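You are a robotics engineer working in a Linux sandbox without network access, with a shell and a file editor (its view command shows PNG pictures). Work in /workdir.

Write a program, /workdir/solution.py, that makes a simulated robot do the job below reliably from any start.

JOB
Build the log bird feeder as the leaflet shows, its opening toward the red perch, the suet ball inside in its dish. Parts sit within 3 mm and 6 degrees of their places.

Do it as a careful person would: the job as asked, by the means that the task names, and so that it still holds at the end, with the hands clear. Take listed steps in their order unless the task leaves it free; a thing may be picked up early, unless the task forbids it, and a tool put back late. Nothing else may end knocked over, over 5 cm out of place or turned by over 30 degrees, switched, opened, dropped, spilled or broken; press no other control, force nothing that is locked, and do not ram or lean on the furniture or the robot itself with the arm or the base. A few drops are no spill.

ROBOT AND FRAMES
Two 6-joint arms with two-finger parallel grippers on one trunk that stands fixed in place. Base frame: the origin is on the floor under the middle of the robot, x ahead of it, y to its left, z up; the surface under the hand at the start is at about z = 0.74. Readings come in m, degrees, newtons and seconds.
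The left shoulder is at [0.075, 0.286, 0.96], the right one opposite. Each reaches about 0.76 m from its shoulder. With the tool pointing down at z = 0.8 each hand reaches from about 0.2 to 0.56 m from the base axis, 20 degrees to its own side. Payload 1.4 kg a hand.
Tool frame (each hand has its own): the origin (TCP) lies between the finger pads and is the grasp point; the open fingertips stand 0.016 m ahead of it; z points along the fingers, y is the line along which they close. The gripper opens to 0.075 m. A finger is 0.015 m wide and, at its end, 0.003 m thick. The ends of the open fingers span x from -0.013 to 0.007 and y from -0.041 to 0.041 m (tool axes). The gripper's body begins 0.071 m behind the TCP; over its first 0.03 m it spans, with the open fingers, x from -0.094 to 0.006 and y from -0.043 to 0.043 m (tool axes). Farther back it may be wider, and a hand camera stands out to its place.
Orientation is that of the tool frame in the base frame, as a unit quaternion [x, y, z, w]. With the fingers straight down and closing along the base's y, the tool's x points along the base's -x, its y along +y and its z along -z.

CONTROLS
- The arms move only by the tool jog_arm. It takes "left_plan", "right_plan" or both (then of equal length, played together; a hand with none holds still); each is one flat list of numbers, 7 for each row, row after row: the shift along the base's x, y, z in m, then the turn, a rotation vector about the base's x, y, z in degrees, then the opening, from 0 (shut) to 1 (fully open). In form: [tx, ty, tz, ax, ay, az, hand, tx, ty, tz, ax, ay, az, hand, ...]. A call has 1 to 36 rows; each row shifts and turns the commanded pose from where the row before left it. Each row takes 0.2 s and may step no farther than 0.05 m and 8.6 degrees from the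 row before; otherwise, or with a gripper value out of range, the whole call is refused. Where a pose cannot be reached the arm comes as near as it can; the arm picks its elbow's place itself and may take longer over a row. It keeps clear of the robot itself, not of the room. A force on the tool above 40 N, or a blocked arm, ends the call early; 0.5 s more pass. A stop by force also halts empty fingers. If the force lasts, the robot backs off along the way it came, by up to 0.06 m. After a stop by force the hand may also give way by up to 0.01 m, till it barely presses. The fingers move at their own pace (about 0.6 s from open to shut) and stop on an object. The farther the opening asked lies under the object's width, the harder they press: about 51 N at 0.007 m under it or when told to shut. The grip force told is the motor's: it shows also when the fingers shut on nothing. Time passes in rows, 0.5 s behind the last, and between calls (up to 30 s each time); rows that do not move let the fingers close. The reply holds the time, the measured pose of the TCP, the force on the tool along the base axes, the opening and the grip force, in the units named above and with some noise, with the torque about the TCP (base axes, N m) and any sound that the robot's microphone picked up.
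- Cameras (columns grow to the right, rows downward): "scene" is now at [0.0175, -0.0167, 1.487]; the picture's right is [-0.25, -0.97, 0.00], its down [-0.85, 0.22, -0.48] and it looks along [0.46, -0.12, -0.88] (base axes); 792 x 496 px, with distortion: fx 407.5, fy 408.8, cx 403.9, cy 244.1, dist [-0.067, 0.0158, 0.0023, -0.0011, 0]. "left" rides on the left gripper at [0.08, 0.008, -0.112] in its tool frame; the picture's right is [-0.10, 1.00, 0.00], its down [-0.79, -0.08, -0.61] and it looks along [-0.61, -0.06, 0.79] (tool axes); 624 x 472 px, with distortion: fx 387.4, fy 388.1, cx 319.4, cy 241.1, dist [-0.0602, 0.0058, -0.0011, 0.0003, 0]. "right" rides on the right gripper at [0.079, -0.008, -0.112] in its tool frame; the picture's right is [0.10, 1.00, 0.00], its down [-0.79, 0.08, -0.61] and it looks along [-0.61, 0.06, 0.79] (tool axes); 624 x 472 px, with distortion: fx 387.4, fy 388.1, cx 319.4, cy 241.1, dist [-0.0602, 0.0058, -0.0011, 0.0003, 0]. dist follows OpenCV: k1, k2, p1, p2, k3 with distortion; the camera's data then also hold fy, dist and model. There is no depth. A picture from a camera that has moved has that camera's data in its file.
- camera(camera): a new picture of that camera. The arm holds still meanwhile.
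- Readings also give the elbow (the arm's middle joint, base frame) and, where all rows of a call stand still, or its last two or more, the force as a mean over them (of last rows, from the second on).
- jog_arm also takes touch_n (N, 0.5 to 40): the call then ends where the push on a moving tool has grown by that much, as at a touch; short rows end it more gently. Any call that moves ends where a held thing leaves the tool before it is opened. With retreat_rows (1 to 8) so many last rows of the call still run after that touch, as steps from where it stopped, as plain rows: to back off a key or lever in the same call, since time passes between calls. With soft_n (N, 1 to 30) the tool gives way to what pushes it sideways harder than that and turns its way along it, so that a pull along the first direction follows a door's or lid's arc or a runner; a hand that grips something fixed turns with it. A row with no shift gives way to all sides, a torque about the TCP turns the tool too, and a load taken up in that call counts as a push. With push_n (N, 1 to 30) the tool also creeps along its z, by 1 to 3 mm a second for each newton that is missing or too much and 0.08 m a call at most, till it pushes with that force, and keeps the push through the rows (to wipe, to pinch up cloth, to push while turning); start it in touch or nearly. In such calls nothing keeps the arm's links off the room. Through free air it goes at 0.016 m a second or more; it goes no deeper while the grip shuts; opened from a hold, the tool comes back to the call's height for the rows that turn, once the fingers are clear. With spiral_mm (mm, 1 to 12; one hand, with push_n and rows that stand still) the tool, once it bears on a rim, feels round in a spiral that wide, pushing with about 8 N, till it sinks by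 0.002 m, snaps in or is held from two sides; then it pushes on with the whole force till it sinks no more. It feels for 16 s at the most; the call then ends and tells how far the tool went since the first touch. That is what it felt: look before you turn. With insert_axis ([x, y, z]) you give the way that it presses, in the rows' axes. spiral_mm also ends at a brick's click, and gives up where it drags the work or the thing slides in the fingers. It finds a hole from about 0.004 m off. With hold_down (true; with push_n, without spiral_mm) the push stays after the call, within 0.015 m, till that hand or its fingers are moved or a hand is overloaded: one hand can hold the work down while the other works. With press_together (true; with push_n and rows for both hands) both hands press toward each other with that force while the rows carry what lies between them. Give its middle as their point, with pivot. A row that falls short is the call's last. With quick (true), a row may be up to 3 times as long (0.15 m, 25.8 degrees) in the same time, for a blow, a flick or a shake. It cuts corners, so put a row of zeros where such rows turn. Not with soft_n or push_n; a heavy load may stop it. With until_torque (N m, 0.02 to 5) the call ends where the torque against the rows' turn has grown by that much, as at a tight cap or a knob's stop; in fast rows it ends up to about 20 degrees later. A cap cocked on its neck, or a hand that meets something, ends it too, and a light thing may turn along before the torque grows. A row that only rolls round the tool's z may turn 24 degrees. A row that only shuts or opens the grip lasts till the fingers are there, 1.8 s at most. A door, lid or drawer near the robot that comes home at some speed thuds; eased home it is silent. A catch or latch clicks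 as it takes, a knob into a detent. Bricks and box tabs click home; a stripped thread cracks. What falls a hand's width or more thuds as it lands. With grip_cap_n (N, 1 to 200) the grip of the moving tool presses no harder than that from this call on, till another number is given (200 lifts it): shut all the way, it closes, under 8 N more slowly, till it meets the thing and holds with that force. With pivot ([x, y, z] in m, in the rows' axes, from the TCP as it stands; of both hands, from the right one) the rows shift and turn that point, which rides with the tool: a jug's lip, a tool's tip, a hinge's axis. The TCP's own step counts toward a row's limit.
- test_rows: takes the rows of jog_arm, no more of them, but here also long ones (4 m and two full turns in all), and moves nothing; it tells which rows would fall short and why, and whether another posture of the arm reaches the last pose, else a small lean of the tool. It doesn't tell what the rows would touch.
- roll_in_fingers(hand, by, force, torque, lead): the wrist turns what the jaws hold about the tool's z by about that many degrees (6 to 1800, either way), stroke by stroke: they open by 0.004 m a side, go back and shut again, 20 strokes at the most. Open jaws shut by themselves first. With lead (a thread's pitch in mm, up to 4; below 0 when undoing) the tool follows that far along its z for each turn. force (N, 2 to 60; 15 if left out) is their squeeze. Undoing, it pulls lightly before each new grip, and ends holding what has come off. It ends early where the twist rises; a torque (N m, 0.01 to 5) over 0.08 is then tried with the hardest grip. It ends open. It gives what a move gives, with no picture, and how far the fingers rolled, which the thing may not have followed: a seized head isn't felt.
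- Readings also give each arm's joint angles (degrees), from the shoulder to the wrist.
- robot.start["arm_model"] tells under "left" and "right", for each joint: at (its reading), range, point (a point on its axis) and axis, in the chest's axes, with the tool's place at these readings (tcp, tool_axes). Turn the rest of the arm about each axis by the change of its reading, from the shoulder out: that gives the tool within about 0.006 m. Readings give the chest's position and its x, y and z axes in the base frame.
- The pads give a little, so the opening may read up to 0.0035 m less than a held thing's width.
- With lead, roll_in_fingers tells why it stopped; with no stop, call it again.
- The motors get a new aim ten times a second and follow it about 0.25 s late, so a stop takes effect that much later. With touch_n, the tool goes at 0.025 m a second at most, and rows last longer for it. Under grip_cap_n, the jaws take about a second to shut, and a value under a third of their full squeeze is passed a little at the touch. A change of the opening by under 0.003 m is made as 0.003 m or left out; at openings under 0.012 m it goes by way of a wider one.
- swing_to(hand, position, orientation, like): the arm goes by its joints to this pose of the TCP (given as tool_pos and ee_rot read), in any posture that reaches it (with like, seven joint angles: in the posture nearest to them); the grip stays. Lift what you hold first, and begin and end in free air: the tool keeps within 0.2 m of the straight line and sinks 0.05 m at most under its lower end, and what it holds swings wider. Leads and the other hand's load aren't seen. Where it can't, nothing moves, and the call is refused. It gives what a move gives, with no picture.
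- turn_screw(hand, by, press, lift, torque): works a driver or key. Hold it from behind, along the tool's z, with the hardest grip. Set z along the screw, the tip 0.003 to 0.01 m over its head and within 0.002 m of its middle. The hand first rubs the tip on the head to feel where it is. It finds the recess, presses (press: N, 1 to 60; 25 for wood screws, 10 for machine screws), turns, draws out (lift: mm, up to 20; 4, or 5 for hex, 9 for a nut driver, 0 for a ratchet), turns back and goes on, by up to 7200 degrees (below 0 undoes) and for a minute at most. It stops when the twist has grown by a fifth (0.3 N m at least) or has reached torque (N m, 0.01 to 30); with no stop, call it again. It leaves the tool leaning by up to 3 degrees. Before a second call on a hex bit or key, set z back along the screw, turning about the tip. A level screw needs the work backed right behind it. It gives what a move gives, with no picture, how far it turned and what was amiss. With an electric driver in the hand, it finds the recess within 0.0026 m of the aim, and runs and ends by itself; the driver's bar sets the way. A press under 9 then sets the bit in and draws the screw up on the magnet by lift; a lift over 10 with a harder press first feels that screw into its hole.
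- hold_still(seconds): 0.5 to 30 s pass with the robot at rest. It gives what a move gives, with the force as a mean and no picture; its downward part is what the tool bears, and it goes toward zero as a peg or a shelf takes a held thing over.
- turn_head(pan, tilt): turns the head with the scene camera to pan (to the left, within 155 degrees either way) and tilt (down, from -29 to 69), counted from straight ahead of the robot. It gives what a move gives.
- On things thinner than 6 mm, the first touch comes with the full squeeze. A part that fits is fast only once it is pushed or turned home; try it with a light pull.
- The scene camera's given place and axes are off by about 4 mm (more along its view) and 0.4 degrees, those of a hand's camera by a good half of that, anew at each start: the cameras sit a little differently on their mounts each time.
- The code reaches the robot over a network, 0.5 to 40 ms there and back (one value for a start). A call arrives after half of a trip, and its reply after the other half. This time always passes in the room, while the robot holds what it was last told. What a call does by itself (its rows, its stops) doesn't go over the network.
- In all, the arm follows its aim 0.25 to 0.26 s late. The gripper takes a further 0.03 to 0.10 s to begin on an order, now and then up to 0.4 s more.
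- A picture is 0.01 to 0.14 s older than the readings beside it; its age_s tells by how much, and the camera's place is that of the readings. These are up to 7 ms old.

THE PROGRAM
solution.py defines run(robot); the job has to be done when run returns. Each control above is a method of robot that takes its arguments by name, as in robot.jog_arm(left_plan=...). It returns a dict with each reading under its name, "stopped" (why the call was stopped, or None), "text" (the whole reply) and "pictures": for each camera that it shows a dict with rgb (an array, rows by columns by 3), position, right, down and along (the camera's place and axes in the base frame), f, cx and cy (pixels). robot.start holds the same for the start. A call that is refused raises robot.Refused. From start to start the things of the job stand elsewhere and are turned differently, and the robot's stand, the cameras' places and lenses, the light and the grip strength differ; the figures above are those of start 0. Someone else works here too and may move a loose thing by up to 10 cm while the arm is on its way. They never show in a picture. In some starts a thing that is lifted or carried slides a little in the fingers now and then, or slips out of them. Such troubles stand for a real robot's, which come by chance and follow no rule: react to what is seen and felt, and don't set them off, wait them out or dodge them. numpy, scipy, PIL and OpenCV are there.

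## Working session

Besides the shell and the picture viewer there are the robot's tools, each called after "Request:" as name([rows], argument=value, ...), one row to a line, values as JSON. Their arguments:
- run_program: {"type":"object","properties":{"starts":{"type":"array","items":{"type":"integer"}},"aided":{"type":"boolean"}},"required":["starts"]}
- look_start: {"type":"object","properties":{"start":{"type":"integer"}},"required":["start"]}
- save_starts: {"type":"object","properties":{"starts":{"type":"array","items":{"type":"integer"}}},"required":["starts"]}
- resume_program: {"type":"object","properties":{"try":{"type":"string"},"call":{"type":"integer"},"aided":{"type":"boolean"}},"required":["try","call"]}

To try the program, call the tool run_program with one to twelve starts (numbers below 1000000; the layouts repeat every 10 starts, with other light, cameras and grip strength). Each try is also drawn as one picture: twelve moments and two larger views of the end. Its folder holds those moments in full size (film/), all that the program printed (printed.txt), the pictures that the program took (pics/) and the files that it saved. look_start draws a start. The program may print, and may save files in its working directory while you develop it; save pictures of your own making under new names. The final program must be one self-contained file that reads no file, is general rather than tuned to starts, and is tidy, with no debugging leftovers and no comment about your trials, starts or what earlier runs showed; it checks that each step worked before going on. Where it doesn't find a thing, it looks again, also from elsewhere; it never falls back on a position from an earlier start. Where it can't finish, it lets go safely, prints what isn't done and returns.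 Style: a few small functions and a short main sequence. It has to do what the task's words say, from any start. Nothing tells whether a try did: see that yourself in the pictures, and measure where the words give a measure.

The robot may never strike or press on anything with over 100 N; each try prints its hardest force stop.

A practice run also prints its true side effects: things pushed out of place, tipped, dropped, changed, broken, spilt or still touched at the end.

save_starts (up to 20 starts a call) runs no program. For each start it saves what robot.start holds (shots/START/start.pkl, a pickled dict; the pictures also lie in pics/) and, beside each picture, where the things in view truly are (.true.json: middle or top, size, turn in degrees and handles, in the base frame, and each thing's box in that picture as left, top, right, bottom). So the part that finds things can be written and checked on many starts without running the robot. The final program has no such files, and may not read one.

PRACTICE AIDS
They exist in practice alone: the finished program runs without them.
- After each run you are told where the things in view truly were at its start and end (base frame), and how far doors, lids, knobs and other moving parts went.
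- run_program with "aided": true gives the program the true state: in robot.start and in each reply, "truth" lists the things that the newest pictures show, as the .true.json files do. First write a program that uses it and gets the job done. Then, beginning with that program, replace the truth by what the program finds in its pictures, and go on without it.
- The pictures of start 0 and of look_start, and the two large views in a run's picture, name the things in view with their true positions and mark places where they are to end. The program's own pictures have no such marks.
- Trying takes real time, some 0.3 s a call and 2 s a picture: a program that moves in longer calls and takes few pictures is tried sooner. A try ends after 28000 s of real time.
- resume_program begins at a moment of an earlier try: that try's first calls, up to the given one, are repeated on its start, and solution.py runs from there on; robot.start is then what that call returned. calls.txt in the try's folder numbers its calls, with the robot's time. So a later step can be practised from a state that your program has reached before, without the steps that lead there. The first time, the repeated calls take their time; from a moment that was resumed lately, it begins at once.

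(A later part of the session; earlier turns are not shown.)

```bash
cd /workdir; cat src/g_plan.py
```

```text
# ---------------------------------------------------------------- ways to hold the parts

Holds = namedtuple("Holds", "tools width cost")
PAD = np.array(box((-5, 1, 7), [0], (2, 8, 14))) * MM
ACROSS = {"x": turn("z", 90), "y": np.eye(4), "z": turn("x", 90)}

# The axis along which the fingers close, the width there, and the box in which they may pinch (mm).
FACES = {
    "cross": [("y", 18, (-70, 0, 7), (70, 0, 25)), ("z", 32, (-28, -5, 16), (28, 5, 16))],
    "long": [("y", 18, (-90, 0, 7), (90, 0, 25)), ("z", 32, (-48, -5, 16), (48, 5, 16))],
    "stub": [("y", 18, (-25, 0, 7), (25, 0, 25)), ("x", 50, (0, -10, 3), (0, 10, 29)),
             ("z", 32, (16, -5, 16), (21, 5, 16)), ("z", 32, (-21, -5, 16), (-16, 5, 16))],
    "gable": [("y", 18, (-70, 0, 12), (70, 0, 34)), ("z", 49, (-1, -5, 24.5), (1, 5, 24.5))],
    "ridge": [("y", 14, (-105, 0, 12), (105, 0, 24)), ("z", 30, (-50, -5, 15), (50, 5, 15))],
    "roof": [("y", 12, (-95, -13, 16), (95, -13, 21)), ("z", 6, (78, -42, 3), (100, 42, 3)),
             ("z", 6, (-100, -42, 3), (-78, 42, 3))],
    "turret": [("y", 28, (-8, 0, 24), (8, 0, 38))],
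    "dish": [("y", 53, (-3, 0, 16), (3, 0, 20)), ("y", 53, (-3, 0, 2), (3, 0, 6))],
    "ball": [("y", 40, (-1, 0, 21), (1, 0, 22))],
}


def symmetries(kind):
    count = {"roof": 1, "turret": 4, "dish": 24, "ball": 24}.get(kind, 2)
    turns = turn("z", np.arange(count) * 360 / count)
    flipped = turns @ shift(z=0.032) @ turn("x", 180)
    return np.vstack([turns, flipped]) if kind in ("cross", "long", "stub") else turns


def hold_cost(kind, tools, width):
    """Good holds are central, cover the pads, and leave the part in the camera's view and clear of the hand."""
    shape = SHAPES[kind]
    inside = shape.gaps(apply(tools, PAD).reshape(-1, 3)).min(1).reshape(len(tools), -1) < 0
    cover = np.ones(len(tools)) if kind in ("turret", "dish") else inside.mean(1)
    x, y, z = np.moveaxis(apply(inverse(tools), shape.points[::1 + len(shape.points) // 300]) / MM, -1, 0)
    under_finger = (z < 18) & (x < 12) & (x > -12 + 0.85 * (z - 16))
    struck = (z < -50) | (under_finger & (np.abs(y) > width / MM / 2 + 1.5))
    unseen = (x - 80 > -0.14 * (z + 112)).any(1)
    lever = length((tools @ PINCH)[:, :3, 3] - shape.middle)
    return np.where(struck.any(1) | (cover < 0.3), np.inf, 4 * (1 - cover) ** 2 + (lever / 0.06) ** 2 + 0.6 * unseen)


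@functools.cache
def holds_of(kind, count=2500):
    dice, found = np.random.default_rng(0), []
    for axis, width, low, high in FACES[kind]:
        tools = (dice.choice(symmetries(kind), count) @ shift(*dice.uniform(low, high, (count, 3)).T * MM) @ ACROSS[axis]
                 @ turn("y", dice.uniform(0, 360, count)) @ turn("z", dice.choice([0, 180], count)) @ inverse(PINCH))
        found.append((tools, np.full(count, width * MM), hold_cost(kind, tools, width * MM)))
    holds = Holds(*map(np.concatenate, zip(*found)))
    return cheapest(holds, holds.cost, len(holds.cost))


def cheapest(options, cost, count):
    """The possible options at a new cost; of too many, the cheaper ones and some others."""
    order = np.argsort(cost)[:np.isfinite(cost).sum()]
    if len(order) > count:
        order = order[np.unique((np.linspace(0, 0.85, count) ** 3 * (len(order) - count)).astype(int) + np.arange(count))]
    return type(options)(*(field[order] for field in options._replace(cost=cost)))


# ---------------------------------------------------------------- room to move

def thinned(points, spacing):
    kept, room = [], np.full(len(points), np.inf)
    while room.max() > spacing:
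        kept.append(points[room.argmax()])
        room = np.minimum(room, length(points - kept[-1]))
    return np.array(kept)


FINGER_POINTS = np.vstack([SHAPES["finger"].corners, thinned(SHAPES["finger"].points[SHAPES["finger"].points[:, 2] > -0.03], 0.005),
                           thinned(SHAPES["finger"].points, 0.016)])
PALM_POINTS = thinned(np.vstack([SHAPES["palm"].corners, SHAPES["palm"].points]), 0.016)


def hand_points(opening):
    finger = FINGER_POINTS + np.multiply.outer(opening / 2, [0, 1, 0])[..., None, :]
    return np.concatenate([finger, finger * [1, -1, 1], np.broadcast_to(PALM_POINTS, (*np.shape(opening), *PALM_POINTS.shape))], -2)


class Ground:
    """Height maps of the table and what stands on it, grown by three margins."""
    CELL, CORNER, SIZE, MARGINS = 0.002, np.array([-0.4, -1.1]), np.array([750, 1100]), (0.002, 0.006, 0.014)

    def __init__(self, table, bodies):
        x, y = np.ogrid[:self.SIZE[0], :self.SIZE[1]]
        x, y = x * self.CELL + self.CORNER[0], y * self.CELL + self.CORNER[1]
        (near, right), (far, left) = table.min(0), table.max(0)
        over_table = (x > max(near, 0.185)) & (x < far) & (y > right - 0.03) & (y < left + 0.03)
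        height = np.where(over_table, 0, np.where(np.hypot(x - 0.06, np.abs(y) - 0.3) < 0.47, 0.9, 2)).astype(np.float32)
        for body in bodies:
            low, patch = self.patch(body.kind, body.world.tobytes())
            window = height[low[0]:low[0] + patch.shape[0], low[1]:low[1] + patch.shape[1]]
            np.maximum(window, patch, out=window)
        self.maps = []
        for margin in self.MARGINS:
            brush = cv2.getStructuringElement(cv2.MORPH_ELLIPSE, (2 * round(margin / self.CELL) + 1,) * 2)
            self.maps.append(np.maximum(cv2.dilate(height, brush) + margin * 0.7, TABLE_Z + 0.002 + margin / 4))

    @classmethod
    def cells(cls, points):
        return np.clip((points[..., :2] - cls.CORNER) / cls.CELL + 0.5, 0, cls.SIZE - 1).astype(int)

    @classmethod
    @functools.lru_cache(100)
    def patch(cls, kind, placing):
        T, shape = np.frombuffer(placing).reshape(4, 4), SHAPES[kind]
        cells = cls.cells(apply(T, shape.corners))
        low, high = cells.min(0), cells.max(0) + 1
        grid = np.moveaxis(np.mgrid[low[0]:high[0], low[1]:high[1]], 0, -1) * cls.CELL + cls.CORNER - T[:2, 3]
        rays = np.c_[grid.reshape(-1, 2) / 50, np.full(grid.size // 2, -1)]
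        distance = shape.cast(50 * T[2, :3], rays @ T[:3, :3])[0]
        return low, (T[2, 3] + 50 - distance).reshape(grid.shape[:2])

    def depths(self, points):
        """For each margin, how deep the deepest of each set of points lies in the ground."""
        cells = self.cells(points) @ [self.SIZE[1], 1]
        return np.array([(height.take(cells) - points[..., 2]).max(-1) for height in self.maps])

    def crowding(self, points):
        tight, close, near = self.depths(points)
        return np.where(tight > 0.002, np.inf, np.maximum(tight, 0) / 0.0004 + 1.5 * np.clip(close / 0.006, 0, 1) + 0.4 * np.clip(near / 0.006, 0, 1))


def strain(arm, tools):
    """Grows as the arm nears full stretch, a joint's end or a posture in which it has had trouble."""
    q = arm.true_angles(tools)
    bent = np.minimum(q[..., 2], q[..., 2] - arm.errors[1, 2] + 2 * DEG) / DEG
    room = np.minimum(q - arm.errors[1] - JOINT_LOW, JOINT_HIGH - q + arm.errors[1]) / DEG
    room[..., 2] = np.where(bent < 90, 90, room[..., 2])
    cost = (np.maximum(48 - bent, 0) / 20) ** 2 + ((np.maximum(12 - room, 0) / 8) ** 2).sum(-1)
    cost += sum(2 * np.exp(-(length(q - arm.errors[1] - posture) / 0.3) ** 2) for posture in arm.unlucky)
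    return np.where((bent > 20) & (room > 1).all(-1), cost, np.inf)


def effort(arm, tools, opening, ground, rise=0.035):
    """The cost of coming down into these tool poses."""
    cost = strain(arm, tools)
    for chunk in np.array_split(np.argwhere(np.isfinite(cost)), 1 + np.isfinite(cost).sum() // 2000):
        at = tuple(chunk.T)
        cost[at] = np.maximum(cost[at], strain(arm, shift(z=rise) @ tools[at])) + 1 + tools[at][:, 2, 2]
        cost[at] += ground.crowding(apply(tools[at], hand_points(np.broadcast_to(opening, cost.shape)[at])))
    return cost


def nearness(arm, tools, other):
    """Grows as an arm with its tool in these poses comes close to the other arm."""
    links = arm.links_at(arm.angles_for(tools))
    points = np.concatenate([apply(T, body.shape.spots[:30]) for T, body in zip(links, arm.bodies)], 1).reshape(-1, 3)
    gaps = np.min([body.shape.gaps(apply(inverse(body.world), points)).min(1) for body in other.bodies], 0)
    return (np.maximum(0.06 - gaps.reshape(len(tools), -1).min(1), 0) / 0.012) ** 2


def way_to(arm, goal, ground):
    """A short chain of postures that takes the arm, and what it holds, over everything to the goal."""
    points = hand_points(max(arm.grip, arm.opening))[::2]
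    if arm.held:
        points = np.vstack([points, apply(arm.held_pose(), arm.held.shape.spots[:60])])

    def raised(q):
        high = np.r_[q[0], np.array([5, 88, 55, 0]) * DEG, q[5]]
        return np.array([q + share * (high - q) - [0, lift * DEG, 0, 0, 0, 0] for share, lift in (
            (0, 0), (0.15, 0), (0.3, 0), (0.6, 0), (1, 0), (0, 4), (0, 9), (0, 18), (0.25, 9), (0.5, 14))])

    def cost(a, b):
        _, wrist, tool = arm.links_at(np.linspace(a, b, 16 + int(np.abs(b - a).max() * 10)))
        tight, _, near = ground.depths(np.concatenate([apply(tool, points), apply(wrist, SHAPES["wrist"].corners)], -2))
        span = length((b - a) * [1, 1, 0.7, 0.5, 0.4, 0.3])
        return span * (1 + (3000 * np.maximum(tight, 0) + 200 * np.maximum(near + 0.015, 0)).mean(0))

    ups, downs = raised(arm.aim), raised(goal)
    total = cost(arm.aim, ups)[:, None] + cost(ups[:, None], downs) + cost(downs, goal)
    i, j = np.unravel_index(total.argmin(), total.shape)
    return [ups[i]] * bool(i) + [downs[j]] * bool(j) + [goal]


# ---------------------------------------------------------------- planning a part's journey

Picks = namedtuple("Picks", "tools width cost approach opening")
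Leg = namedtuple("Leg", "cost action arm hold target taker_hold", defaults=[None] * 5)
RELEASE_GAP, RELEASE_HEIGHT = 0.009, 0.002
EASY = 4


def picks_of(part, arm, ground, skews=4):
    """The holds that an arm can take on a lying part, also with the fingers askew where it is far away."""
    holds, dice = holds_of(part.kind), np.random.default_rng(0)
    placed = part.world @ holds.tools
    index = np.repeat(np.flatnonzero((placed[:, 2, 2] < -0.35) & (np.abs(placed[:, 2, 1]) < 0.6)), skews + 2)
    lean, twist = dice.uniform(-1, 1, (2, len(index))) * [[35], [50]] * (np.arange(len(index)) % (skews + 2) > 1)
    lean, twist = lean * dice.random(len(index)) ** 2, twist * dice.random(len(index)) ** 0.5 * (part.kind != "dish")
    pinches = placed[index] @ PINCH
    level = unit(np.cross(pinches[:, :3, 1], [0, 0, 1])) * lean[:, None] * DEG
    pinches[:, :3, :3] = turn("z", twist)[:, :3, :3] @ Rotation.from_rotvec(level).as_matrix() @ pinches[:, :3, :3]
    gap = dice.uniform(8, 26, len(index)) + np.hypot(lean, twist) * dice.uniform(0.3, 1, len(index))
    opening, tools = np.minimum(holds.width[index] + gap * MM, FULL_OPENING), pinches @ inverse(PINCH)
    cost = holds.cost[index] + effort(arm, tools, opening, ground) + 3 * (lean != 0) + (lean / 10) ** 2 + (twist / 15) ** 2
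    to_end = (part.shape.high[0] - np.abs((holds.tools[index] @ PINCH)[:, 0, 3])) / MM
    cost += (np.maximum(0.5 * np.abs(twist) - to_end, 0) / 3) ** 2
    return cheapest(Picks(holds.tools[index], holds.width[index], cost, inverse(part.world) @ tools, opening), cost, 300)


def seat_costs(kind, seat, arm, holds, ground):
    """For each hold the least cost of setting the part in its seat, and the part's pose for that."""
    leans = np.array([0, -2.5, 2.5, -5, 5, -8, 8] if kind in ("long", "ridge") else [0])
    seat = seat @ shift(z=0.007 if kind == "ball" else RELEASE_HEIGHT)
    poses = (seat @ shift(z=0.007) @ turn("x", leans)[:, None] @ shift(z=-0.007) @ symmetries(kind)).reshape(-1, 4, 4)
    cost = 1.5 * effort(arm, poses[:, None] @ holds.tools, holds.width + RELEASE_GAP, ground, 0.025)
    cost += np.repeat(np.abs(leans) / 2.5, len(symmetries(kind)))[:, None]
    cost += 2 * (1 + (poses[:, None] @ holds.tools @ arm.camera.local)[..., 2, 2]) ** 2
    return cost.min(0), poses[cost.argmin(0)]


def free_places(kind, ground, count=120):
    """Upright poses for a part on bare table within easy reach, with a cost for being hemmed in."""
    dice, shape = np.random.default_rng(0), SHAPES[kind]
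    x, y = dice.uniform(0.27, 0.52, 3000), np.clip(dice.normal(0, dice.choice([0.06, 0.3], 3000)), -0.55, 0.55)
    places = on_table(x, y, dice.uniform(0, 360, len(x)))
    rims = [apply(places, shape.spots * [1, 1, 0] + shape.spot_normals * [room, room, 0] + [0, 0, 0.01]) for room in (0.004, 0.025)]
    touching, hemmed = (ground.depths(rim)[2] > 0 for rim in rims)
    return places[~touching][:count], 0.5 * hemmed[~touching][:count]


def meeting_costs(arm, holds, meetings, ground):
    tools = meetings[:, None] @ holds.tools
    own_side = SIDE[arm.side] * apply(tools, [-WRIST_TO_TCP])[..., 0, 1]
    return effort(arm, tools, holds.width, ground, 0) + (np.maximum(0.12 - own_side, 0) / 0.04) ** 2


def clash_costs(first, second):
    """Grows as two hands on one part, or on their ways to it, come close to each other."""
    points = hand_points(np.minimum(second.width + 0.025, FULL_OPENING))[:, ::2]
    points = np.concatenate([points - [0, 0, back] for back in (0, 0.03, 0.06)], 1)
    gaps = []
    for tool, width in zip(first.tools, first.width):
        seen = apply(inverse(tool) @ second.tools, points).reshape(-1, 3)
        beside = np.c_[seen[:, 0], np.maximum(np.abs(seen[:, 1]) - width / 2 - 0.008, 0.002), seen[:, 2]]
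        gap = np.minimum(SHAPES["palm"].gaps(seen).min(1) - 0.008, SHAPES["finger"].gaps(beside).min(1))
        gaps.append(gap.reshape(len(points), -1).min(1))
    return np.where(np.greater(gaps, 0.005), (0.012 / np.maximum(gaps, 0.005)) ** 2, np.inf)


class Journey:
    """Chooses the next leg for a part: into its seat, onto a handier place on the table, or to the other hand."""

    def __init__(self, kind, seat, arms, ground):
        self.kind, self.seat, self.arms, self.ground = kind, seat, arms, ground

    def places(self):
        return free_places(self.kind, self.ground)

    @functools.cache
    def last_holds(self, arm):
        """The holds with which an arm can seat the part; without a seat, the good ones."""
        holds = holds_of(self.kind)
        holds = cheapest(holds, holds.cost, 24000 // len(symmetries(self.kind)))
        if self.seat is None:
            return cheapest(holds, np.where(holds.tools[:, 2, 2] < -0.8, holds.cost, np.inf), 40)
        return cheapest(holds, holds.cost + seat_costs(self.kind, self.seat, arm, holds, self.ground)[0], 40)

    def table_costs(self, arm, holds):
        """The cost of each place (and each way up, for logs) with each hold."""
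        places, crowding = self.places
        ways = symmetries(self.kind)[::1 + len(symmetries(self.kind)) // 6]
        cost = effort(arm, places[:, None, None] @ ways[:, None] @ holds.tools, holds.width + 0.016, self.ground)
        return cost.min(1) + crowding[:, None] + holds.cost, places[:, None] @ ways[cost.argmin(1)]

    def to_seat(self, arm, holds):
        if self.seat is None:
            return Leg(np.inf)
        cost, poses = seat_costs(self.kind, self.seat, arm, holds, self.ground)
        i = (cost + holds.cost).argmin()
        return Leg(cost[i] + holds.cost[i], "seat", arm, one_of(holds, i), poses[i])

    def onward_costs(self):
        return np.hstack([self.table_costs(arm, self.last_holds(arm))[0] for arm in self.arms]).min(1, initial=25)

    def to_table(self, arm, holds):
        holds = cheapest(holds, holds.cost, 30)
        cost, poses = self.table_costs(arm, holds)
        cost += 2 + self.onward_costs[:, None]
        place, i = np.unravel_index(cost.argmin(), cost.shape)
        return Leg(cost[place, i], "table", arm, one_of(holds, i), poses[place, i])

    def to_other_hand(self, arm, holds):
        taker, dice = next(other for other in self.arms if other is not arm), np.random.default_rng(0)
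        holds, wanted = cheapest(holds, holds.cost, 30), self.last_holds(taker)
        if not len(wanted.cost):
            wanted = Journey(self.kind, None, self.arms, self.ground).last_holds(taker)
            wanted = wanted._replace(cost=wanted.cost + 4 + self.onward_costs.min())
        meetings = shift(dice.uniform(0.34, 0.5, 500), 0, dice.uniform(0.9, 1.04, 500))
        meetings[:, :3, :3] = Rotation.random(500, 0).as_matrix()
        meetings = meetings @ pose(-SHAPES[self.kind].middle)
        cost = ((meeting_costs(arm, holds, meetings, self.ground) + holds.cost)[:, :, None] + clash_costs(holds, wanted)
                + (meeting_costs(taker, wanted, meetings, self.ground) + wanted.cost)[:, None] + 6)
        meeting, i, j = np.unravel_index(cost.argmin(), cost.shape)
        return Leg(cost[meeting, i, j], "hand", arm, one_of(holds, i), meetings[meeting], one_of(wanted, j))

    def last_resort(self, arm):
        """A pose in which a part in an awkward hold can be let go on the table, whichever way up it comes."""
        tools = (self.places[0][:, None] @ turn("y", range(-60, 61, 20)) @ DOWN).reshape(-1, 4, 4)
        points = np.vstack([apply(arm.held_pose(), arm.held.shape.corners), hand_points(arm.opening) + [0, 0, 0.004]])
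        tools = shift(z=TABLE_Z + 0.002 - apply(tools, points)[..., 2].min(1)) @ tools
        poses = tools @ arm.held_pose()
        return poses[(effort(arm, tools, arm.opening + 0.016, self.ground) - 20 * poses[:, 2, 2] + 300 * poses[:, 2, 3]).argmin()]

    def next_leg(self, options):
        """The best leg from any of these (arm, holds)."""
        best = Leg(np.inf)
        for plan, good_enough in ((self.to_seat, 5), (self.to_table, 14), (self.to_other_hand, 0)):
            legs = [plan(arm, holds) for arm, holds in options if len(holds.cost)]
            best = min([best, *legs], key=lambda leg: leg.cost)
            if best.cost < good_enough:
                break
        return best


def one_of(options, index):
    return type(options)(*(field[index] for field in options))


def in_house(x, y, z, yaw=0):
    return shift(x * MM, y * MM, z * MM) @ turn("z", yaw)


FRONT_ROOF = in_house(0, -35.75, 140.1) @ turn("x", ROOF_PITCH) @ shift(y=-0.015)

# The leaflet's steps: each part, its seat on the base (the perch is at -y) and how deep it engages (mm).
Step = namedtuple("Step", "number kind seat depth")
STEPS = [Step(number, kind, seat, depth * MM) for number, (kind, seat, depth) in enumerate([
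    ("dish", in_house(0, 0, 22), 7), ("ball", in_house(0, 0, 26), 20),
    ("cross", in_house(-65, 0, 33, 90), 14), ("cross", in_house(65, 0, 33, 90), 14),
    ("long", in_house(0, 45, 51), 14), ("stub", in_house(-65, -45, 51), 14), ("stub", in_house(65, -45, 51), 14),
    ("cross", in_house(-65, 0, 69, 90), 14), ("cross", in_house(65, 0, 69, 90), 14),
    ("long", in_house(0, 45, 87), 14), ("long", in_house(0, -45, 87), 14),
    ("gable", in_house(-65, 0, 105, 90), 14), ("gable", in_house(65, 0, 105, 90), 14),
    ("ridge", in_house(0, 0, 138), 16),
    ("roof", turn("z", 180) @ FRONT_ROOF, 12), ("roof", FRONT_ROOF, 12),
    ("turret", in_house(0, 0, 168), 14),
])]
```

```bash
cd /workdir; cat dev/tracer.py; cat dev/replay.py; cat dev/lg.sh; ls dev
```

```text
"""debug wrapper: exec'd after the sources; logs to out.txt, saves overlays and bench state"""
import time,pickle,os,traceback,sys
sys.path.insert(0,'/workdir/dev')
from rec import Rec
np.set_printoptions(precision=1,suppress=True,linewidth=250,floatmode='fixed')
_U=np.array([1e3,1e3,1e3,1/DEG,1/DEG,1/DEG])
_KIND={'pale cross log':'cross','long log':'long','corner stub':'stub','pale gable':'gable','dark ridge beam':'ridge','shingle roof panel':'roof','red bell turret':'turret','green feed dish':'dish','suet ball':'ball','feeder base':'base'}
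class _D: pass
def P(*a): print(f'[{_D.robot.n} {time.time()-_D.t0:.0f}s]',*a,file=_D.out,flush=True)
def _draw(o,s=1.5):
    v=o.view; im=cv2.resize((255*(v.rgb/255)**.7).astype(np.uint8),None,fx=s,fy=s,interpolation=cv2.INTER_CUBIC)
    if len(o.points):
      for p,r in zip(v.project(o.placed()[0]),o.rim): cv2.circle(im,tuple(np.round(((p+.5)*s-.5)*8).astype(int)),7,(0,255,255) if r else (0,0,255),-1,cv2.LINE_AA,3)
    return im
def _f(v): return '('+' '.join(f'{x:.1f}' for x in v)+')'
def _i(v): return '('+' '.join(f'{x:.0f}' for x in v)+')'
def _desc(T): return f"{_i(T[:3,3]*1e3)} tilt{math.degrees(math.acos(np.clip(-T[2,2],-1,1))):.0f} lean{math.degrees(math.asin(np.clip(T[2,1],-1,1))):.0f}"
class _Pk(pickle.Pickler):
    def persistent_id(s,o):
        if o is _D.robot: return 'robot'
        if isinstance(o,Shape): return next(k for k,v in SHAPES.items() if v is o)
        if isinstance(o,(Outline,View)): return 'none'
        if isinstance(o,type) and globals().get(o.__name__) is o: return 'class:'+o.__name__
def _state(b):
    os.makedirs('st',exist_ok=True); _Pk(open(f'st/{_D.robot.n}.pkl','wb')).dump(b)
def load_state(path,robot):
    class Up(pickle.Unpickler):
        def persistent_load(s,i): return robot if i=='robot' else None if i=='none' else globals()[i[6:]] if i.startswith('class:') else SHAPES[i]
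    b=Up(open(path,'rb')).load(); b.outlines=[]; return b
def _wrap(owner,name,before=None,after=None):
    g=globals(); f=getattr(owner,name) if owner else g.get(name)
    if f is None: return
    def w(*a,**k):
        c=before(*a,**k) if before else None
        r=f(*a,**k)
        if after: after(r,c,*a,**k)
        return r
    setattr(owner,name,w) if owner else g.__setitem__(name,w)
def _look_b(b,*arms,**k): _state(b); return [a.hand.local for a in arms],time.process_time()
def _look_a(r,c,b,*arms,**k):
    t=f'  look {"".join(a.side[0] for a in arms)} sup'+'/'.join(f'{o.support(b.things)[0]:.2f}'[1:] for o in b.outlines)+' '+' '.join('d'+_f(offset(T,a.hand.local)*_U) for T,a in zip(c[0],arms))
    p=_D.part
    if p is not None:
        t+=' part'+','.join('{:.2f}/{:.0f}'.format(*o.support([p]))[1:] for o in b.outlines)
        for a in b.arms:
            if a.held: t+=' pinch'+_f(offset(PINCH,a.pinch.local)*_U)
        if _D.goal: t+=' err'+_f(_D.goal()*_U)
        tr=[x for x in (_D.robot.truth or []) if _KIND.get(x['name'])==p.kind]
        if tr and p.parent:
            x=min(tr,key=lambda x:length(x['centre']-p.world[:3,3])); t+=f" T{_i((apply(p.world,p.shape.middle)-x['centre'])*1e3)}"
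    P(t,'F'+_i(arms[0].force),f'{time.process_time()-c[1]:.1f}')
    os.makedirs('o',exist_ok=True)
    for i,o in enumerate(b.outlines): cv2.imwrite(f'o/{_D.robot.n}{"bc"[i-1] if i else ""}.jpg',_draw(o)[...,::-1],[1,85])
def _stock_a(r,c,b,v,*a,**k):
    new=[t for t in b.things if t not in c]; gone=[t for t in c if t not in b.things]
    if b.seated and b.outlines: P('  seats',' '.join('{}:{:.2f}/{:.0f}'.format(n,*b.support([p])) for n,p in b.seated.items()))
    P('survey',r,len(b.things),'gone',[t.kind for t in gone],'new',[(t.kind,_i(t.world[:3,3]*1e3),round(t.world[2,2],1)) for t in new] if c else len(new))
    os.makedirs('o',exist_ok=True); cv2.imwrite(f'o/{_D.robot.n}.jpg',_draw(Outline(v,b.things),2)[...,::-1],[1,85])
def _stock_b(b,v,*a,**k): _state(b); return list(b.things)
def _pick_b(b,arm,part,pick,*a):
    _D.part=part; W=[None]
    _D.goal=lambda: offset(part.world@(pick.tools if part.parent else pick.approach),arm.hand.world)
    P('PICK',part.kind,arm.side,_desc(part.world@pick.approach),f'c{pick.cost:.1f} at{_i((pick.tools@PINCH)[:3,3]*1e3)} w{pick.width*1e3:.0f} o{pick.opening*1e3:.0f} mis{math.degrees(math.acos(min(1,pick.approach[:3,1]@pick.tools[:3,1]))):.0f} q{_i(arm.angles_for(part.world@pick.approach)/DEG)}')
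def _put_b(name):
    def f(b,arm,target,*a):
        p=_D.part=arm.held; _D.goal=lambda: offset(target,p.world); T=target@inverse(arm.held_pose())
        if name=='HAND': tk=[x for x in b.arms if x is not arm][0]; _D.goal=lambda: offset(p.world@a[0].tools,tk.hand.world); P('taker',_desc(target@a[0].tools),_i(tk.angles_for(target@a[0].tools)/DEG),'at',_i((a[0].tools@PINCH)[:3,3]*1e3))
        P(name,p.kind,arm.side,_desc(T),'q'+_i(arm.angles_for(T)/DEG))
    return f
_wrap(Bench,'look',_look_b,_look_a); _wrap(Bench,'take_stock',_stock_b,_stock_a)
_wrap(None,'pick_up',_pick_b); _wrap(None,'set_in',_put_b('SEAT')); _wrap(None,'set_down',_put_b('DOWN')); _wrap(None,'hand_over',_put_b('HAND'))
_wrap(None,'close_on',None,lambda r,c,arm,*a,**k:P(f'  shut {arm.opening*1e3:.1f}',_D.robot.last[arm.side+'_finger_force'],'F'+_i(arm.force)))
_wrap(None,'advance',lambda b,*a:(_state(b),P('=== STEP',b.due.number,b.due.kind)))
_wrap(None,'refit',lambda v,p,m,*a:m.local,lambda r,c,v,p,m,*a:r and P('  REFIT',p.kind,_f(offset(c,m.local)*_U)))
def _chk(b,arm,part,step):
    _D.goal=lambda: min((offset(T,part.local) for T in step.seat@symmetries(part.kind)),key=lambda e:length(e[3:])); P('  CHECK')
_wrap(None,'check_seat',_chk)
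def _loc(r,c,clues,kind,*a):
    P('  LOCATE',kind,r and (_i(r.middle*1e3),'up',_f(r.world[2,:3]),'flat' if lies_flat(r) else 'propped'),f'{time.process_time()-c:.0f}s')
    for i,c in enumerate(clues if r else []): cv2.imwrite(f'o/{_D.robot.n}L{i}.jpg',_draw(Outline(c.view,[r],a[1]))[...,::-1],[1,85])
_wrap(None,'locate',lambda *a:time.process_time(),_loc)
_wrap(Arm,'find_fingers',None,lambda r,c,a,p:P('MOUNT',a.side,_f(offset(MOUNTS[a.side],a.camera.local)*_U)))
def _dn(b,arm,part): _D.part=part; _D.goal=None; P('DRAG',part.kind,arm.side,_i(part.middle*1e3))
_wrap(None,'draw_near',_dn)
_run=run; _print=print
def print(*a,**k):
    if 'file' not in k: _print(f'[{_D.robot.n}] !!',*a,file=_D.out,flush=True)
    _print(*a,**k)
def run(robot):
    _D.robot=Rec(robot); _D.t0=time.time(); _D.out=open('out.txt','w'); _D.part=_D.goal=None; _D.robot.log=P
    try: (globals().get('dev_run') or _run)(_D.robot)
    except Exception: P(traceback.format_exc()); _print("CRASH",traceback.format_exc()[-150:])
    finally: P(f'END robot {_D.robot.spent:.0f}s cpu {time.process_time():.0f}s')
from lib import *
from rec import load
import os
BASE_Y=[-.2,-.2,0,-.2,-.2,-.25,-.25,-.2,-.15,-.15]
class Fake:
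    Refused=RuntimeError
    def __init__(s,R): s.R=R; s.n=0; s.start=R[0][2]
    def camera(s,camera):
        s.n+=1; assert s.R[s.n][0]=='camera' and s.R[s.n][1]['camera']==camera,(s.n,s.R[s.n][:2],camera); return s.R[s.n][2]
class Run:
    def __init__(s,name):
        r,st=name.split('_'); s.d=f'/workdir/runs/{int(r):03d}_start{st}'; s.R=list(load(s.d+'/rec.pkl')); s.robot=Fake(s.R)
        s.states=sorted(int(f[:-4]) for f in os.listdir(s.d+'/st'))
        s.base=np.array([.505,BASE_Y[int(st)%10]])
    def state(s,n):
        robot=s.robot; robot.n=n
        class Up(pickle.Unpickler):
            def persistent_load(_,i): return robot if i=='robot' else None if i=='none' else globals()[i[6:]] if i.startswith('class:') else SHAPES[i]
        b=Up(open(f'{s.d}/st/{n}.pkl','rb')).load(); b.outlines=[]; return b
    def cams(s,n):
        c=[]
        while n+1<len(s.R) and s.R[n+1][0]=='camera' and (not c or n not in s.states): n+=1; c.append(s.R[n][1]['camera'])
        return c
    def truth(s,n,body):
        tr=[t for t in s.R[n][2].get('truth') or [] if KIND.get(t['name'])==body.kind]
        c=apply(body.world,body.shape.middle)
        t=min(tr,key=lambda t:length(t['centre']-c),default=None)
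        return t if t and length(t['centre']-c)<.04 else None
#!/bin/bash
# short log: lg.sh RUN [START]
for d in /workdir/runs/$(printf %03d $1)_start${2:-*}; do echo "#### $d"; grep -v "  look\|  seats\|survey True 19 gone \[\] new \[\]\|CHECK\|  shut\|=== STEP" $d/out.txt | cut -c1-200; done
__pycache__
armerr.py
armerr2.py
armerr3.py
bias.py
build.py
calib_shapes.py
col1.py
det.py
dims.pkl
dims.py
e.py
ed.py
exp.py
fing.pkl
fing.py
geo.py
hov.py
kin.py
layouts.pkl
lg.sh
lib.py
loc.py
mont.py
ov.py
plan.py
rd.py
reach.py
rec.py
rect.py
replay.py
scenes.pkl
seg.sh
sg.sh
show.py
t.py
t2.py
t3.py
tr.py
tracer.py
x1.py
x2.py
x3.py
x4.py
```

```bash
cd /workdir; cat src/a_geometry.py src/c_colour.py src/d_vision.py
```

```text
import functools
import itertools
import math
from collections import Counter, namedtuple
from operator import itemgetter

import cv2
import numpy as np
from scipy.linalg import block_diag
from scipy.spatial import ConvexHull
from scipy.spatial.transform import Rotation

MM = 0.001
DEG = math.pi / 180
TABLE_Z = 0.74
UP = np.array([0, 0, 1.0])
SIDE = {"left": 1, "right": -1}


# ---------------------------------------------------------------- poses (4 x 4, m and degrees)

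def pose(position=(0, 0, 0), axes=np.eye(3)):
    T = np.eye(4)
    T[:3, :3], T[:3, 3] = axes, position
    return T


def shift(x=0.0, y=0.0, z=0.0):
    T = np.zeros((*np.broadcast(x, y, z).shape, 4, 4)) + np.eye(4)
    T[..., 0, 3], T[..., 1, 3], T[..., 2, 3] = x, y, z
    return T


def turn(axis, degrees):
    i, j = {"x": (1, 2), "y": (2, 0), "z": (0, 1)}[axis]
    T, angle = np.zeros((*np.shape(degrees), 4, 4)) + np.eye(4), np.radians(degrees)
    T[..., i, i] = T[..., j, j] = np.cos(angle)
    T[..., j, i], T[..., i, j] = np.sin(angle), -np.sin(angle)
    return T


inverse = np.linalg.inv


def apply(T, points):
    return np.asarray(points) @ T[..., :3, :3].swapaxes(-1, -2) + (T[..., None, :3, 3] if T.ndim > 2 else T[:3, 3])


def nudge(step):
    """The pose that a shift and a rotation vector (radians) stand for."""
    return pose(step[:3], cv2.Rodrigues(np.array(step[3:], float))[0])


def offset(A, B):
    """The step, in A's axes, that leads from pose A to pose B."""
    D = inverse(A) @ B
    return np.r_[D[:3, 3], Rotation.from_matrix(D[:3, :3]).as_rotvec()]


def on_table(x, y, yaw):
    return shift(x, y, TABLE_Z) @ turn("z", yaw)


def yaw_of(T):
    return math.atan2(T[1, 0], T[0, 0]) / DEG


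def spread(mm, degrees):
    """Covariance of a step from its standard deviations."""
    return np.diag(np.r_[np.ones(3) * mm * MM, np.ones(3) * degrees * DEG] ** 2)


def length(v):
    return np.sqrt((np.asarray(v) ** 2).sum(-1))


def unit(v):
    return v / (length(v)[..., None] + 1e-12)


DOWN = turn("y", 180)
# ---------------------------------------------------------------- colours

# Brightness, red against green and green against blue, as logarithms and relative to the cloth:
# material, weight, mean, standard deviations, correlations.
COLOURS = [
    (CLOTH, 3, (-0.1, 0, 0), (0.45, 0.05, 0.06), (0, 0, 0)),
    (PALE, 1, (0.4, 0.24, 0.06), (0.4, 0.05, 0.1), (0, -0.5, 0)),
    (OAK, 1, (-0.15, 0.48, 0.32), (0.45, 0.07, 0.13), (0, 0, 0.4)),
    (DARK, 1, (-0.85, 0.63, 0.22), (0.45, 0.09, 0.13), (-0.3, -0.3, 0.5)),
    (SHINGLE, 1, (-0.15, 0.37, 0.04), (0.35, 0.05, 0.08), (0, 0, 0.3)),
    (RED, 1, (-0.5, 1.1, 0.03), (0.4, 0.18, 0.12), (0, 0, 0)),
    (GREEN, 1, (-0.6, -0.36, 0.2), (0.5, 0.1, 0.1), (0, 0, 0)),
    (SLATE, 1, (-0.3, 0.17, -0.17), (0.4, 0.05, 0.07), (0, 0, 0.5)),
    (METAL, 1, (-0.9, 0.17, -0.1), (0.45, 0.09, 0.11), (0, 0, 0.4)),
    (OTHER, 1, (0, 0.2, 0), (1, 0.4, 0.4), (0, 0, 0)),
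]


def colour_features(rgb):
    features = np.log(rgb + 6) @ np.array([[1 / 3, 1, 0], [1 / 3, -1, 1], [1 / 3, 0, -1]], np.float32)
    some = features[::4, ::4].reshape(-1, 3)
    cloth = some[(np.abs(some[:, 2] - some[:, 1] - 0.37) < 0.15) & (some[:, 1] < 0)]
    return features - (np.median(cloth, 0) if len(cloth) > 200 else np.float32([4.6, -0.13, 0.21]))


def material_chances(rgb):
    features = colour_features(rgb)
    chances = np.full((OTHER + 1, *rgb.shape[:2]), 1e-9, np.float32)
    for material, weight, mean, deviation, (ab, ac, bc) in COLOURS:
        root = np.linalg.cholesky(np.array([[1, ab, ac], [ab, 1, bc], [ac, bc, 1]]) * np.outer(deviation, deviation))
        whiten = np.linalg.inv(root)
        squares = cv2.transform(cv2.transform(features, np.c_[whiten, -whiten @ mean]) ** 2, np.ones((1, 3)))
        chances[material] += np.float32(weight / np.linalg.det(root)) / np.square(np.square(1 + squares / 5))
    chances[PALE] += (chances[SLATE] + chances[CLOTH]) * 9 * (rgb[..., 0] > 235)
    return (chances / chances.sum(0)).transpose(1, 2, 0)
# ---------------------------------------------------------------- fitting shapes to pictures

# In pixels: the error of one edge point, and the error that all points of an edge share.
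POINT_NOISE, EDGE_NOISE = 0.35, 0.3


class Body:
    """A frame that may hang on a parent frame and may have a shape."""

    def __init__(self, local, kind=None, parent=None):
        self.local, self.kind, self.shape, self.parent = local, kind, SHAPES.get(kind), parent
        self.prior, self.inspected = None, False

    @property
    def world(self):
        return self.parent.world @ self.local if self.parent else self.local

    @property
    def middle(self):
        return apply(self.world, self.shape.middle)

    def chain(self):
        return [self] + (self.parent.chain() if self.parent else [])

    def attach(self, parent):
        self.local, self.parent = inverse(parent.world) @ self.world if parent else self.world, parent


class View:
    """A picture with its lens, the frame of its camera and the likely material of each pixel."""

    def __init__(self, picture, camera):
        self.camera = camera
        self.focal = np.array([picture["f"], picture.get("fy", picture["f"])])
        self.centre = np.array([picture["cx"], picture["cy"]])
        self.dist = np.array(picture.get("dist", np.zeros(5)), float)
        self.rgb = cv2.GaussianBlur(np.asarray(picture["rgb"], np.float32), (0, 0), 0.6)
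        self.size = np.array(self.rgb.shape[1::-1])
        self.chances = material_chances(self.rgb)

    def pixels(self, seen):
        """Pixels of points that are given in the camera's axes."""
        depth = np.maximum(seen[..., 2], 0.01)
        x, y = np.clip(seen[..., 0] / depth, -1.8, 1.8), np.clip(seen[..., 1] / depth, -1.8, 1.8)
        k1, k2, p1, p2, k3 = self.dist
        r2 = x * x + y * y
        gain = 1 + r2 * (k1 + r2 * (k2 + r2 * k3))
        return np.stack([x * gain + 2 * p1 * x * y + p2 * (r2 + 2 * x * x),
                         y * gain + 2 * p2 * x * y + p1 * (r2 + 2 * y * y)], -1) * self.focal + self.centre

    def project(self, points):
        return self.pixels(apply(inverse(self.camera.world), points))

    def rays(self, pixels):
        flat = cv2.undistortPoints(((pixels - self.centre) / self.focal)[:, None], np.eye(3), self.dist)[:, 0]
        return unit(np.c_[flat, np.ones(len(flat))]) @ self.camera.world[:3, :3].T

    def holds(self, pixels, margin=3):
        return ((pixels > margin) & (pixels < self.size - 1 - margin)).all(-1)

    def likeness(self, pixels, material, lenience):
        """The chance that pixels show a material; anything else but cloth counts by that lenience."""
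        u, v = (np.clip(pixels[..., i] + 0.5, 0, self.size[i] - 1).astype(int) for i in (0, 1))
        own = self.chances[v, u, material]
        return own + lenience * (material != CLOTH) * (1 - self.chances[v, u, CLOTH] - own)

    def bareness(self, body):
        """The share of a body's surface in whose place the picture shows the cloth."""
        pixels = self.project(apply(body.world, body.shape.spots - 2 * MM * body.shape.spot_normals))
        return (self.likeness(pixels, CLOTH, 0) * self.holds(pixels)).mean()

    def cast(self, rays, bodies):
        """Distance, material and index of the body (-1: the table) that each ray meets first."""
        eye = self.camera.world[:3, 3]
        distance = (TABLE_Z - eye[2]) / np.minimum(rays[:, 2], -1e-3)
        material, owner = np.full(len(rays), CLOTH), np.full(len(rays), -1)
        for i, body in enumerate(bodies):
            T = body.world
            d, m = body.shape.cast((eye - T[:3, 3]) @ T[:3, :3], rays @ T[:3, :3])
            hit = d < distance
            distance[hit], material[hit], owner[hit] = d[hit], m[hit], i
        return distance, material, owner


class Outline:
    """The edge points of some bodies that a view should show, with the material on either side."""

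    def __init__(self, view, bodies, screens=()):
        self.view, self.bodies = view, list(bodies)
        eye = view.camera.world[:3, 3]
        rows = np.vstack([self.facing(view, body, i) for i, body in enumerate(bodies)])
        self.keep(rows)
        points, along = self.placed()
        rays, far = unit(points - eye), length(points - eye)
        out = unit(np.cross(along, rays)) / view.focal[0]
        probes = np.vstack([rays + 0.3 * out, rays - 2 * out, rays + 2 * out])
        distance, material, owner = (a.reshape(3, -1) for a in view.cast(probes, [*bodies, *screens]))
        free = distance > far - 2 * MM - 6 * far / view.focal[0]
        clear = free[0] & free[2] & (material[1] == self.inner)
        clear &= np.where(self.rim, free[1] | (owner[1] == self.owner), free[1] & (material[2] == self.inner))
        self.keep(rows[clear])
        self.outer, self.slack = material[2][clear], 1.1 + 0.3 * MM * view.focal[0] / far[clear]

    @staticmethod
    def facing(view, body, index):
        s, T = body.shape, body.world
        rays = unit(s.points - apply(inverse(T), view.camera.world[:3, 3]))
        front_a, front_b = (rays * s.face_a).sum(1) < 0, (rays * s.face_b).sum(1) < 0
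        bend, rim = (s.face_a * s.face_b).sum(1), front_a != front_b
        corner, out = s.face_a + s.face_b, unit(np.cross(s.along, rays))
        sign = np.where((out * corner).sum(1) < 0, -1, 1)[:, None]
        rounded = np.where(rim[:, None], out * sign, unit(corner)) - corner / (1 + bend[:, None])
        use = np.where(rim, s.radius >= 0, front_a & (bend < 0.7)) & view.holds(view.project(apply(T, s.points)))
        apart = s.face_a - s.face_b
        brighter = np.sign((apart * out * sign).sum(1) * s.radius) * (apart @ T[2, :3]) * ~rim
        return np.c_[s.points + s.radius[:, None] * rounded, s.along * sign * np.linalg.det(T), s.spacing, s.material, rim,
                     np.full(len(rim), index), brighter, s.fellows][use]

    def keep(self, rows):
        self.points, self.along, (self.spacing, self.brighter, self.fellows) = rows[:, :3], rows[:, 3:6], rows[:, [6, 10, 11]].T
        self.inner, self.rim, self.owner = rows[:, 7].astype(int), rows[:, 8] > 0, rows[:, 9].astype(int)

    def placed(self):
        T = np.array([b.world for b in self.bodies])[self.owner]
        return (np.einsum("nij,nj->ni", T[:, :3, :3], self.points) + T[:, :3, 3],
                np.einsum("nij,nj->ni", T[:, :3, :3], self.along))

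    def search(self, reach):
        """Looks across each edge point, up to reach pixels, for the picture's edge."""
        view, (points, along) = self.view, self.placed()
        at = view.project(points)
        run = view.project(points + along * self.spacing[:, None]) - at
        tangent = unit(run)
        self.normal = np.c_[tangent[:, 1], -tangent[:, 0]]
        steps = np.arange(-reach - 3, reach + 4)
        line = at[:, None] + steps[:, None] * self.normal[:, None]
        if not len(at):
            self.found, self.weight, self.extent = at, np.zeros(0), np.zeros(0)
            return
        colour = sum(cv2.remap(view.rgb, (line + k * tangent[:, None]).astype(np.float32), None, cv2.INTER_LINEAR,
                               borderMode=cv2.BORDER_REPLICATE) for k in (-1, 0, 1)) / 3
        slope = length(colour[:, 2:] - colour[:, :-2])
        before, here, after = slope[:, 1:-3], slope[:, 2:-2], slope[:, 3:-1]
        own = view.likeness(line, self.inner[:, None], 0.75 * (self.outer == CLOTH)[:, None])
        inside, outside = np.maximum(own[:, :-6], own[:, 1:-5]), np.minimum(own[:, 6:], own[:, 5:-1])
        border, glossy = (self.inner != self.outer)[:, None], (self.inner == GREEN)[:, None]
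        fitting = (0.1 + inside) * (0.1 + np.where(border, 1 - outside, outside)) / 1.21
        fitting = np.where(glossy & ~border, np.maximum(inside, outside), fitting)
        rise = np.sign((colour[:, 4:-2] - colour[:, 2:-4]).sum(2))
        fitting *= np.where(rise * self.brighter[:, None] < -0.5, 0.25, 1)
        quality = here ** 2 / (here ** 2 + 14 ** 2) * fitting * (here >= before) * (here > after)
        rows = np.arange(len(at))
        best = (quality * here ** 0.5 * np.exp(-(steps[3:-3] / (reach + 1)) ** 2)).argmax(1)
        a, b, c = before[rows, best], here[rows, best], after[rows, best]
        fine = np.clip((c - a) / (2 * (2 * b - a - c) + 1e-6), -0.5, 0.5)
        bloom = 0.17 * np.log((colour[rows, best + 1].sum(1) + 10) / (colour[rows, best + 5].sum(1) + 10))
        self.found = at + (best - reach + fine - bloom)[:, None] * self.normal
        self.extent = np.minimum(length(run) / 6, 1) * np.where(border | glossy, 1, 0.4)[:, 0]
        self.weight = quality[rows, best] * self.extent

    def misses(self):
        return ((self.found - self.view.project(self.placed()[0])) * self.normal).sum(1)

    def jacobian(self, free):
        """How each edge point moves across its edge, in pixels, with the steps of the free bodies."""
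        view, points = self.view, self.placed()[0]
        at = view.project(points)
        pull = np.stack([((view.project(points + e) - at) * self.normal).sum(1) for e in np.eye(3) * 1e-5], 1) / 1e-5
        blocks = []
        for body in free:
            T = body.world
            sign = np.array([int(body in b.chain()) for b in self.bodies])[self.owner] - (body in view.camera.chain())
            local = pull @ T[:3, :3] * sign[:, None]
            blocks += [local, np.cross((points - T[:3, 3]) @ T[:3, :3], local)]
        return np.hstack(blocks)

    def support(self, bodies):
        """The share of these bodies' edges that the picture bears out, and how much edge there is."""
        mine = np.isin(self.owner, [i for i, b in enumerate(self.bodies) if b in bodies])
        amount = self.extent[mine].sum()
        return (self.weight * (np.abs(self.misses()) < self.slack))[mine].sum() / (amount + 1e-6), amount


def fit(views, bodies, priors, reaches=(6, 3, 2), screens=()):
    """Moves the frames in priors {body: (local pose, covariance)} until the bodies' edges match the views."""
    free = list(priors)
    stiffness = block_diag(*[np.linalg.inv(priors[b][1]) for b in free])
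    for reach in reaches:
        outlines = [Outline(view, bodies, screens) for view in views]
        for scale in (reach / 2, reach / 3):
            for outline in outlines:
                outline.search(reach)
            J = np.vstack([o.jacobian(free) for o in outlines])
            miss = np.concatenate([o.misses() for o in outlines])
            trust = np.concatenate([o.weight / (POINT_NOISE ** 2 + EDGE_NOISE ** 2 * o.fellows * o.extent) for o in outlines])
            strain = np.concatenate([offset(priors[b][0], b.local) for b in free])
            step = np.zeros(len(strain))
            for _ in range(5):
                weighted = J.T * (trust / (1 + ((miss - J @ step) / scale) ** 2))
                information = weighted @ J + stiffness
                step = np.linalg.solve(information, weighted @ miss - stiffness @ strain)
            for body, part in zip(free, step.reshape(-1, 6)):
                body.local = body.local @ nudge(part)
    doubt = np.linalg.inv(information)
    return outlines, {b: doubt[6 * i:6 * i + 6, 6 * i:6 * i + 6] for i, b in enumerate(free)}


def align_roughly(view, bodies, mover, covariance, screens=()):
    """Searches widely for the step of one frame that lays the bodies' surfaces on pixels of their materials."""
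    dice = np.random.default_rng(0)
    grid = np.mgrid[-60:view.size[0] + 60:7, -60:view.size[1]:7].reshape(2, -1).T.astype(float)
    rays = view.rays(grid)
    distance, material, owner = view.cast(rays, bodies)
    layout = material.reshape(len(np.unique(grid[:, 0])), -1).astype(np.uint8)
    close = cv2.morphologyEx(layout, cv2.MORPH_GRADIENT, np.ones((7, 7))).ravel() > 0
    hidden = view.cast(rays, screens)[0] < distance
    use = dice.permutation(np.flatnonzero(close & (distance < 1)))[:500]
    if len(use) < 20:
        return
    depth = np.where(owner < 0, 9, distance).reshape(layout.shape).astype(np.float32)
    depth = np.where(owner < 0, cv2.erode(depth, np.ones((9, 9))).ravel(), distance)
    points = view.camera.world[:3, 3] + rays[use] * depth[use, None]
    T, sign = mover.world, -1 if mover in view.camera.chain() else 1
    at = view.project(points)
    flow = np.array([view.project(apply(T @ nudge(sign * e) @ inverse(T), points)) - at for e in np.eye(6) * 1e-4])
    hidden = cv2.dilate(hidden.reshape(layout.shape).astype(np.uint8), np.ones((2, 2))) > 0
    root = np.linalg.cholesky(covariance)
    best, cloud = np.zeros((1, 6)), np.eye(6) * 1.3 ** 2
    for count in (2500, 900, 600, 500, 400, 400):
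        tries = np.vstack([best, best[dice.integers(len(best), size=count)]
                           + dice.multivariate_normal(np.zeros(6), cloud, count)])
        pixels = (at + np.tensordot(tries @ root.T, flow, 1) / 1e-4).astype(np.float32)
        u, v = (np.clip((pixels[..., i] + 63.5) / 7, 0, layout.shape[i] - 1).astype(int) for i in (0, 1))
        gain = np.where(view.holds(pixels) & ~hidden[u, v], np.log(0.1 + view.likeness(pixels, material[use], 0.4)), -0.6)
        best = tries[np.argsort((tries ** 2).sum(1) * 1.5 - gain.sum(1))[:25]]
        cloud = np.cov(best.T) * 0.5 + np.eye(6) * 1e-4
    mover.local = mover.local @ nudge(root @ best[0])


def refit(views, part, mover, covariance, screens, guesses=()):
    """Searches widely for a pose of one part that matches the views clearly better, and tells whether there is one."""
    def rated(start, reaches=(12, 5, 3, 2), freedom=1):
        mover.local = start
        outlines, _ = fit(views, [part], {mover: (first, covariance * freedom)}, reaches, screens)
        step, matched = offset(first, mover.local), sum((share - 0.1) * amount for share, amount in (o.support([part]) for o in outlines))
        return matched - step @ np.linalg.solve(covariance, step) / 2, mover.local

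    first = mover.local
    to_beat = rated(first, (2,), 1e-4)[0]
    align_roughly(views[-1], [part], mover, covariance, screens)
    results = [rated(start) for start in (mover.local, first, *guesses)]
    mover.local = max(results, key=itemgetter(0))[1]
    within, slides = inverse(mover.world) @ part.world, np.outer([4, 9, 15, 22, 30], [-MM, MM]).ravel()
    results += [rated(start) for start in mover.local @ within @ shift(slides[np.abs(slides) < part.shape.high[0]]) @ inverse(within)]
    score, best = max(results, key=itemgetter(0))
    mover.local = best if score > 1.1 * to_beat + 1.5 else first
    return mover.local is best
```

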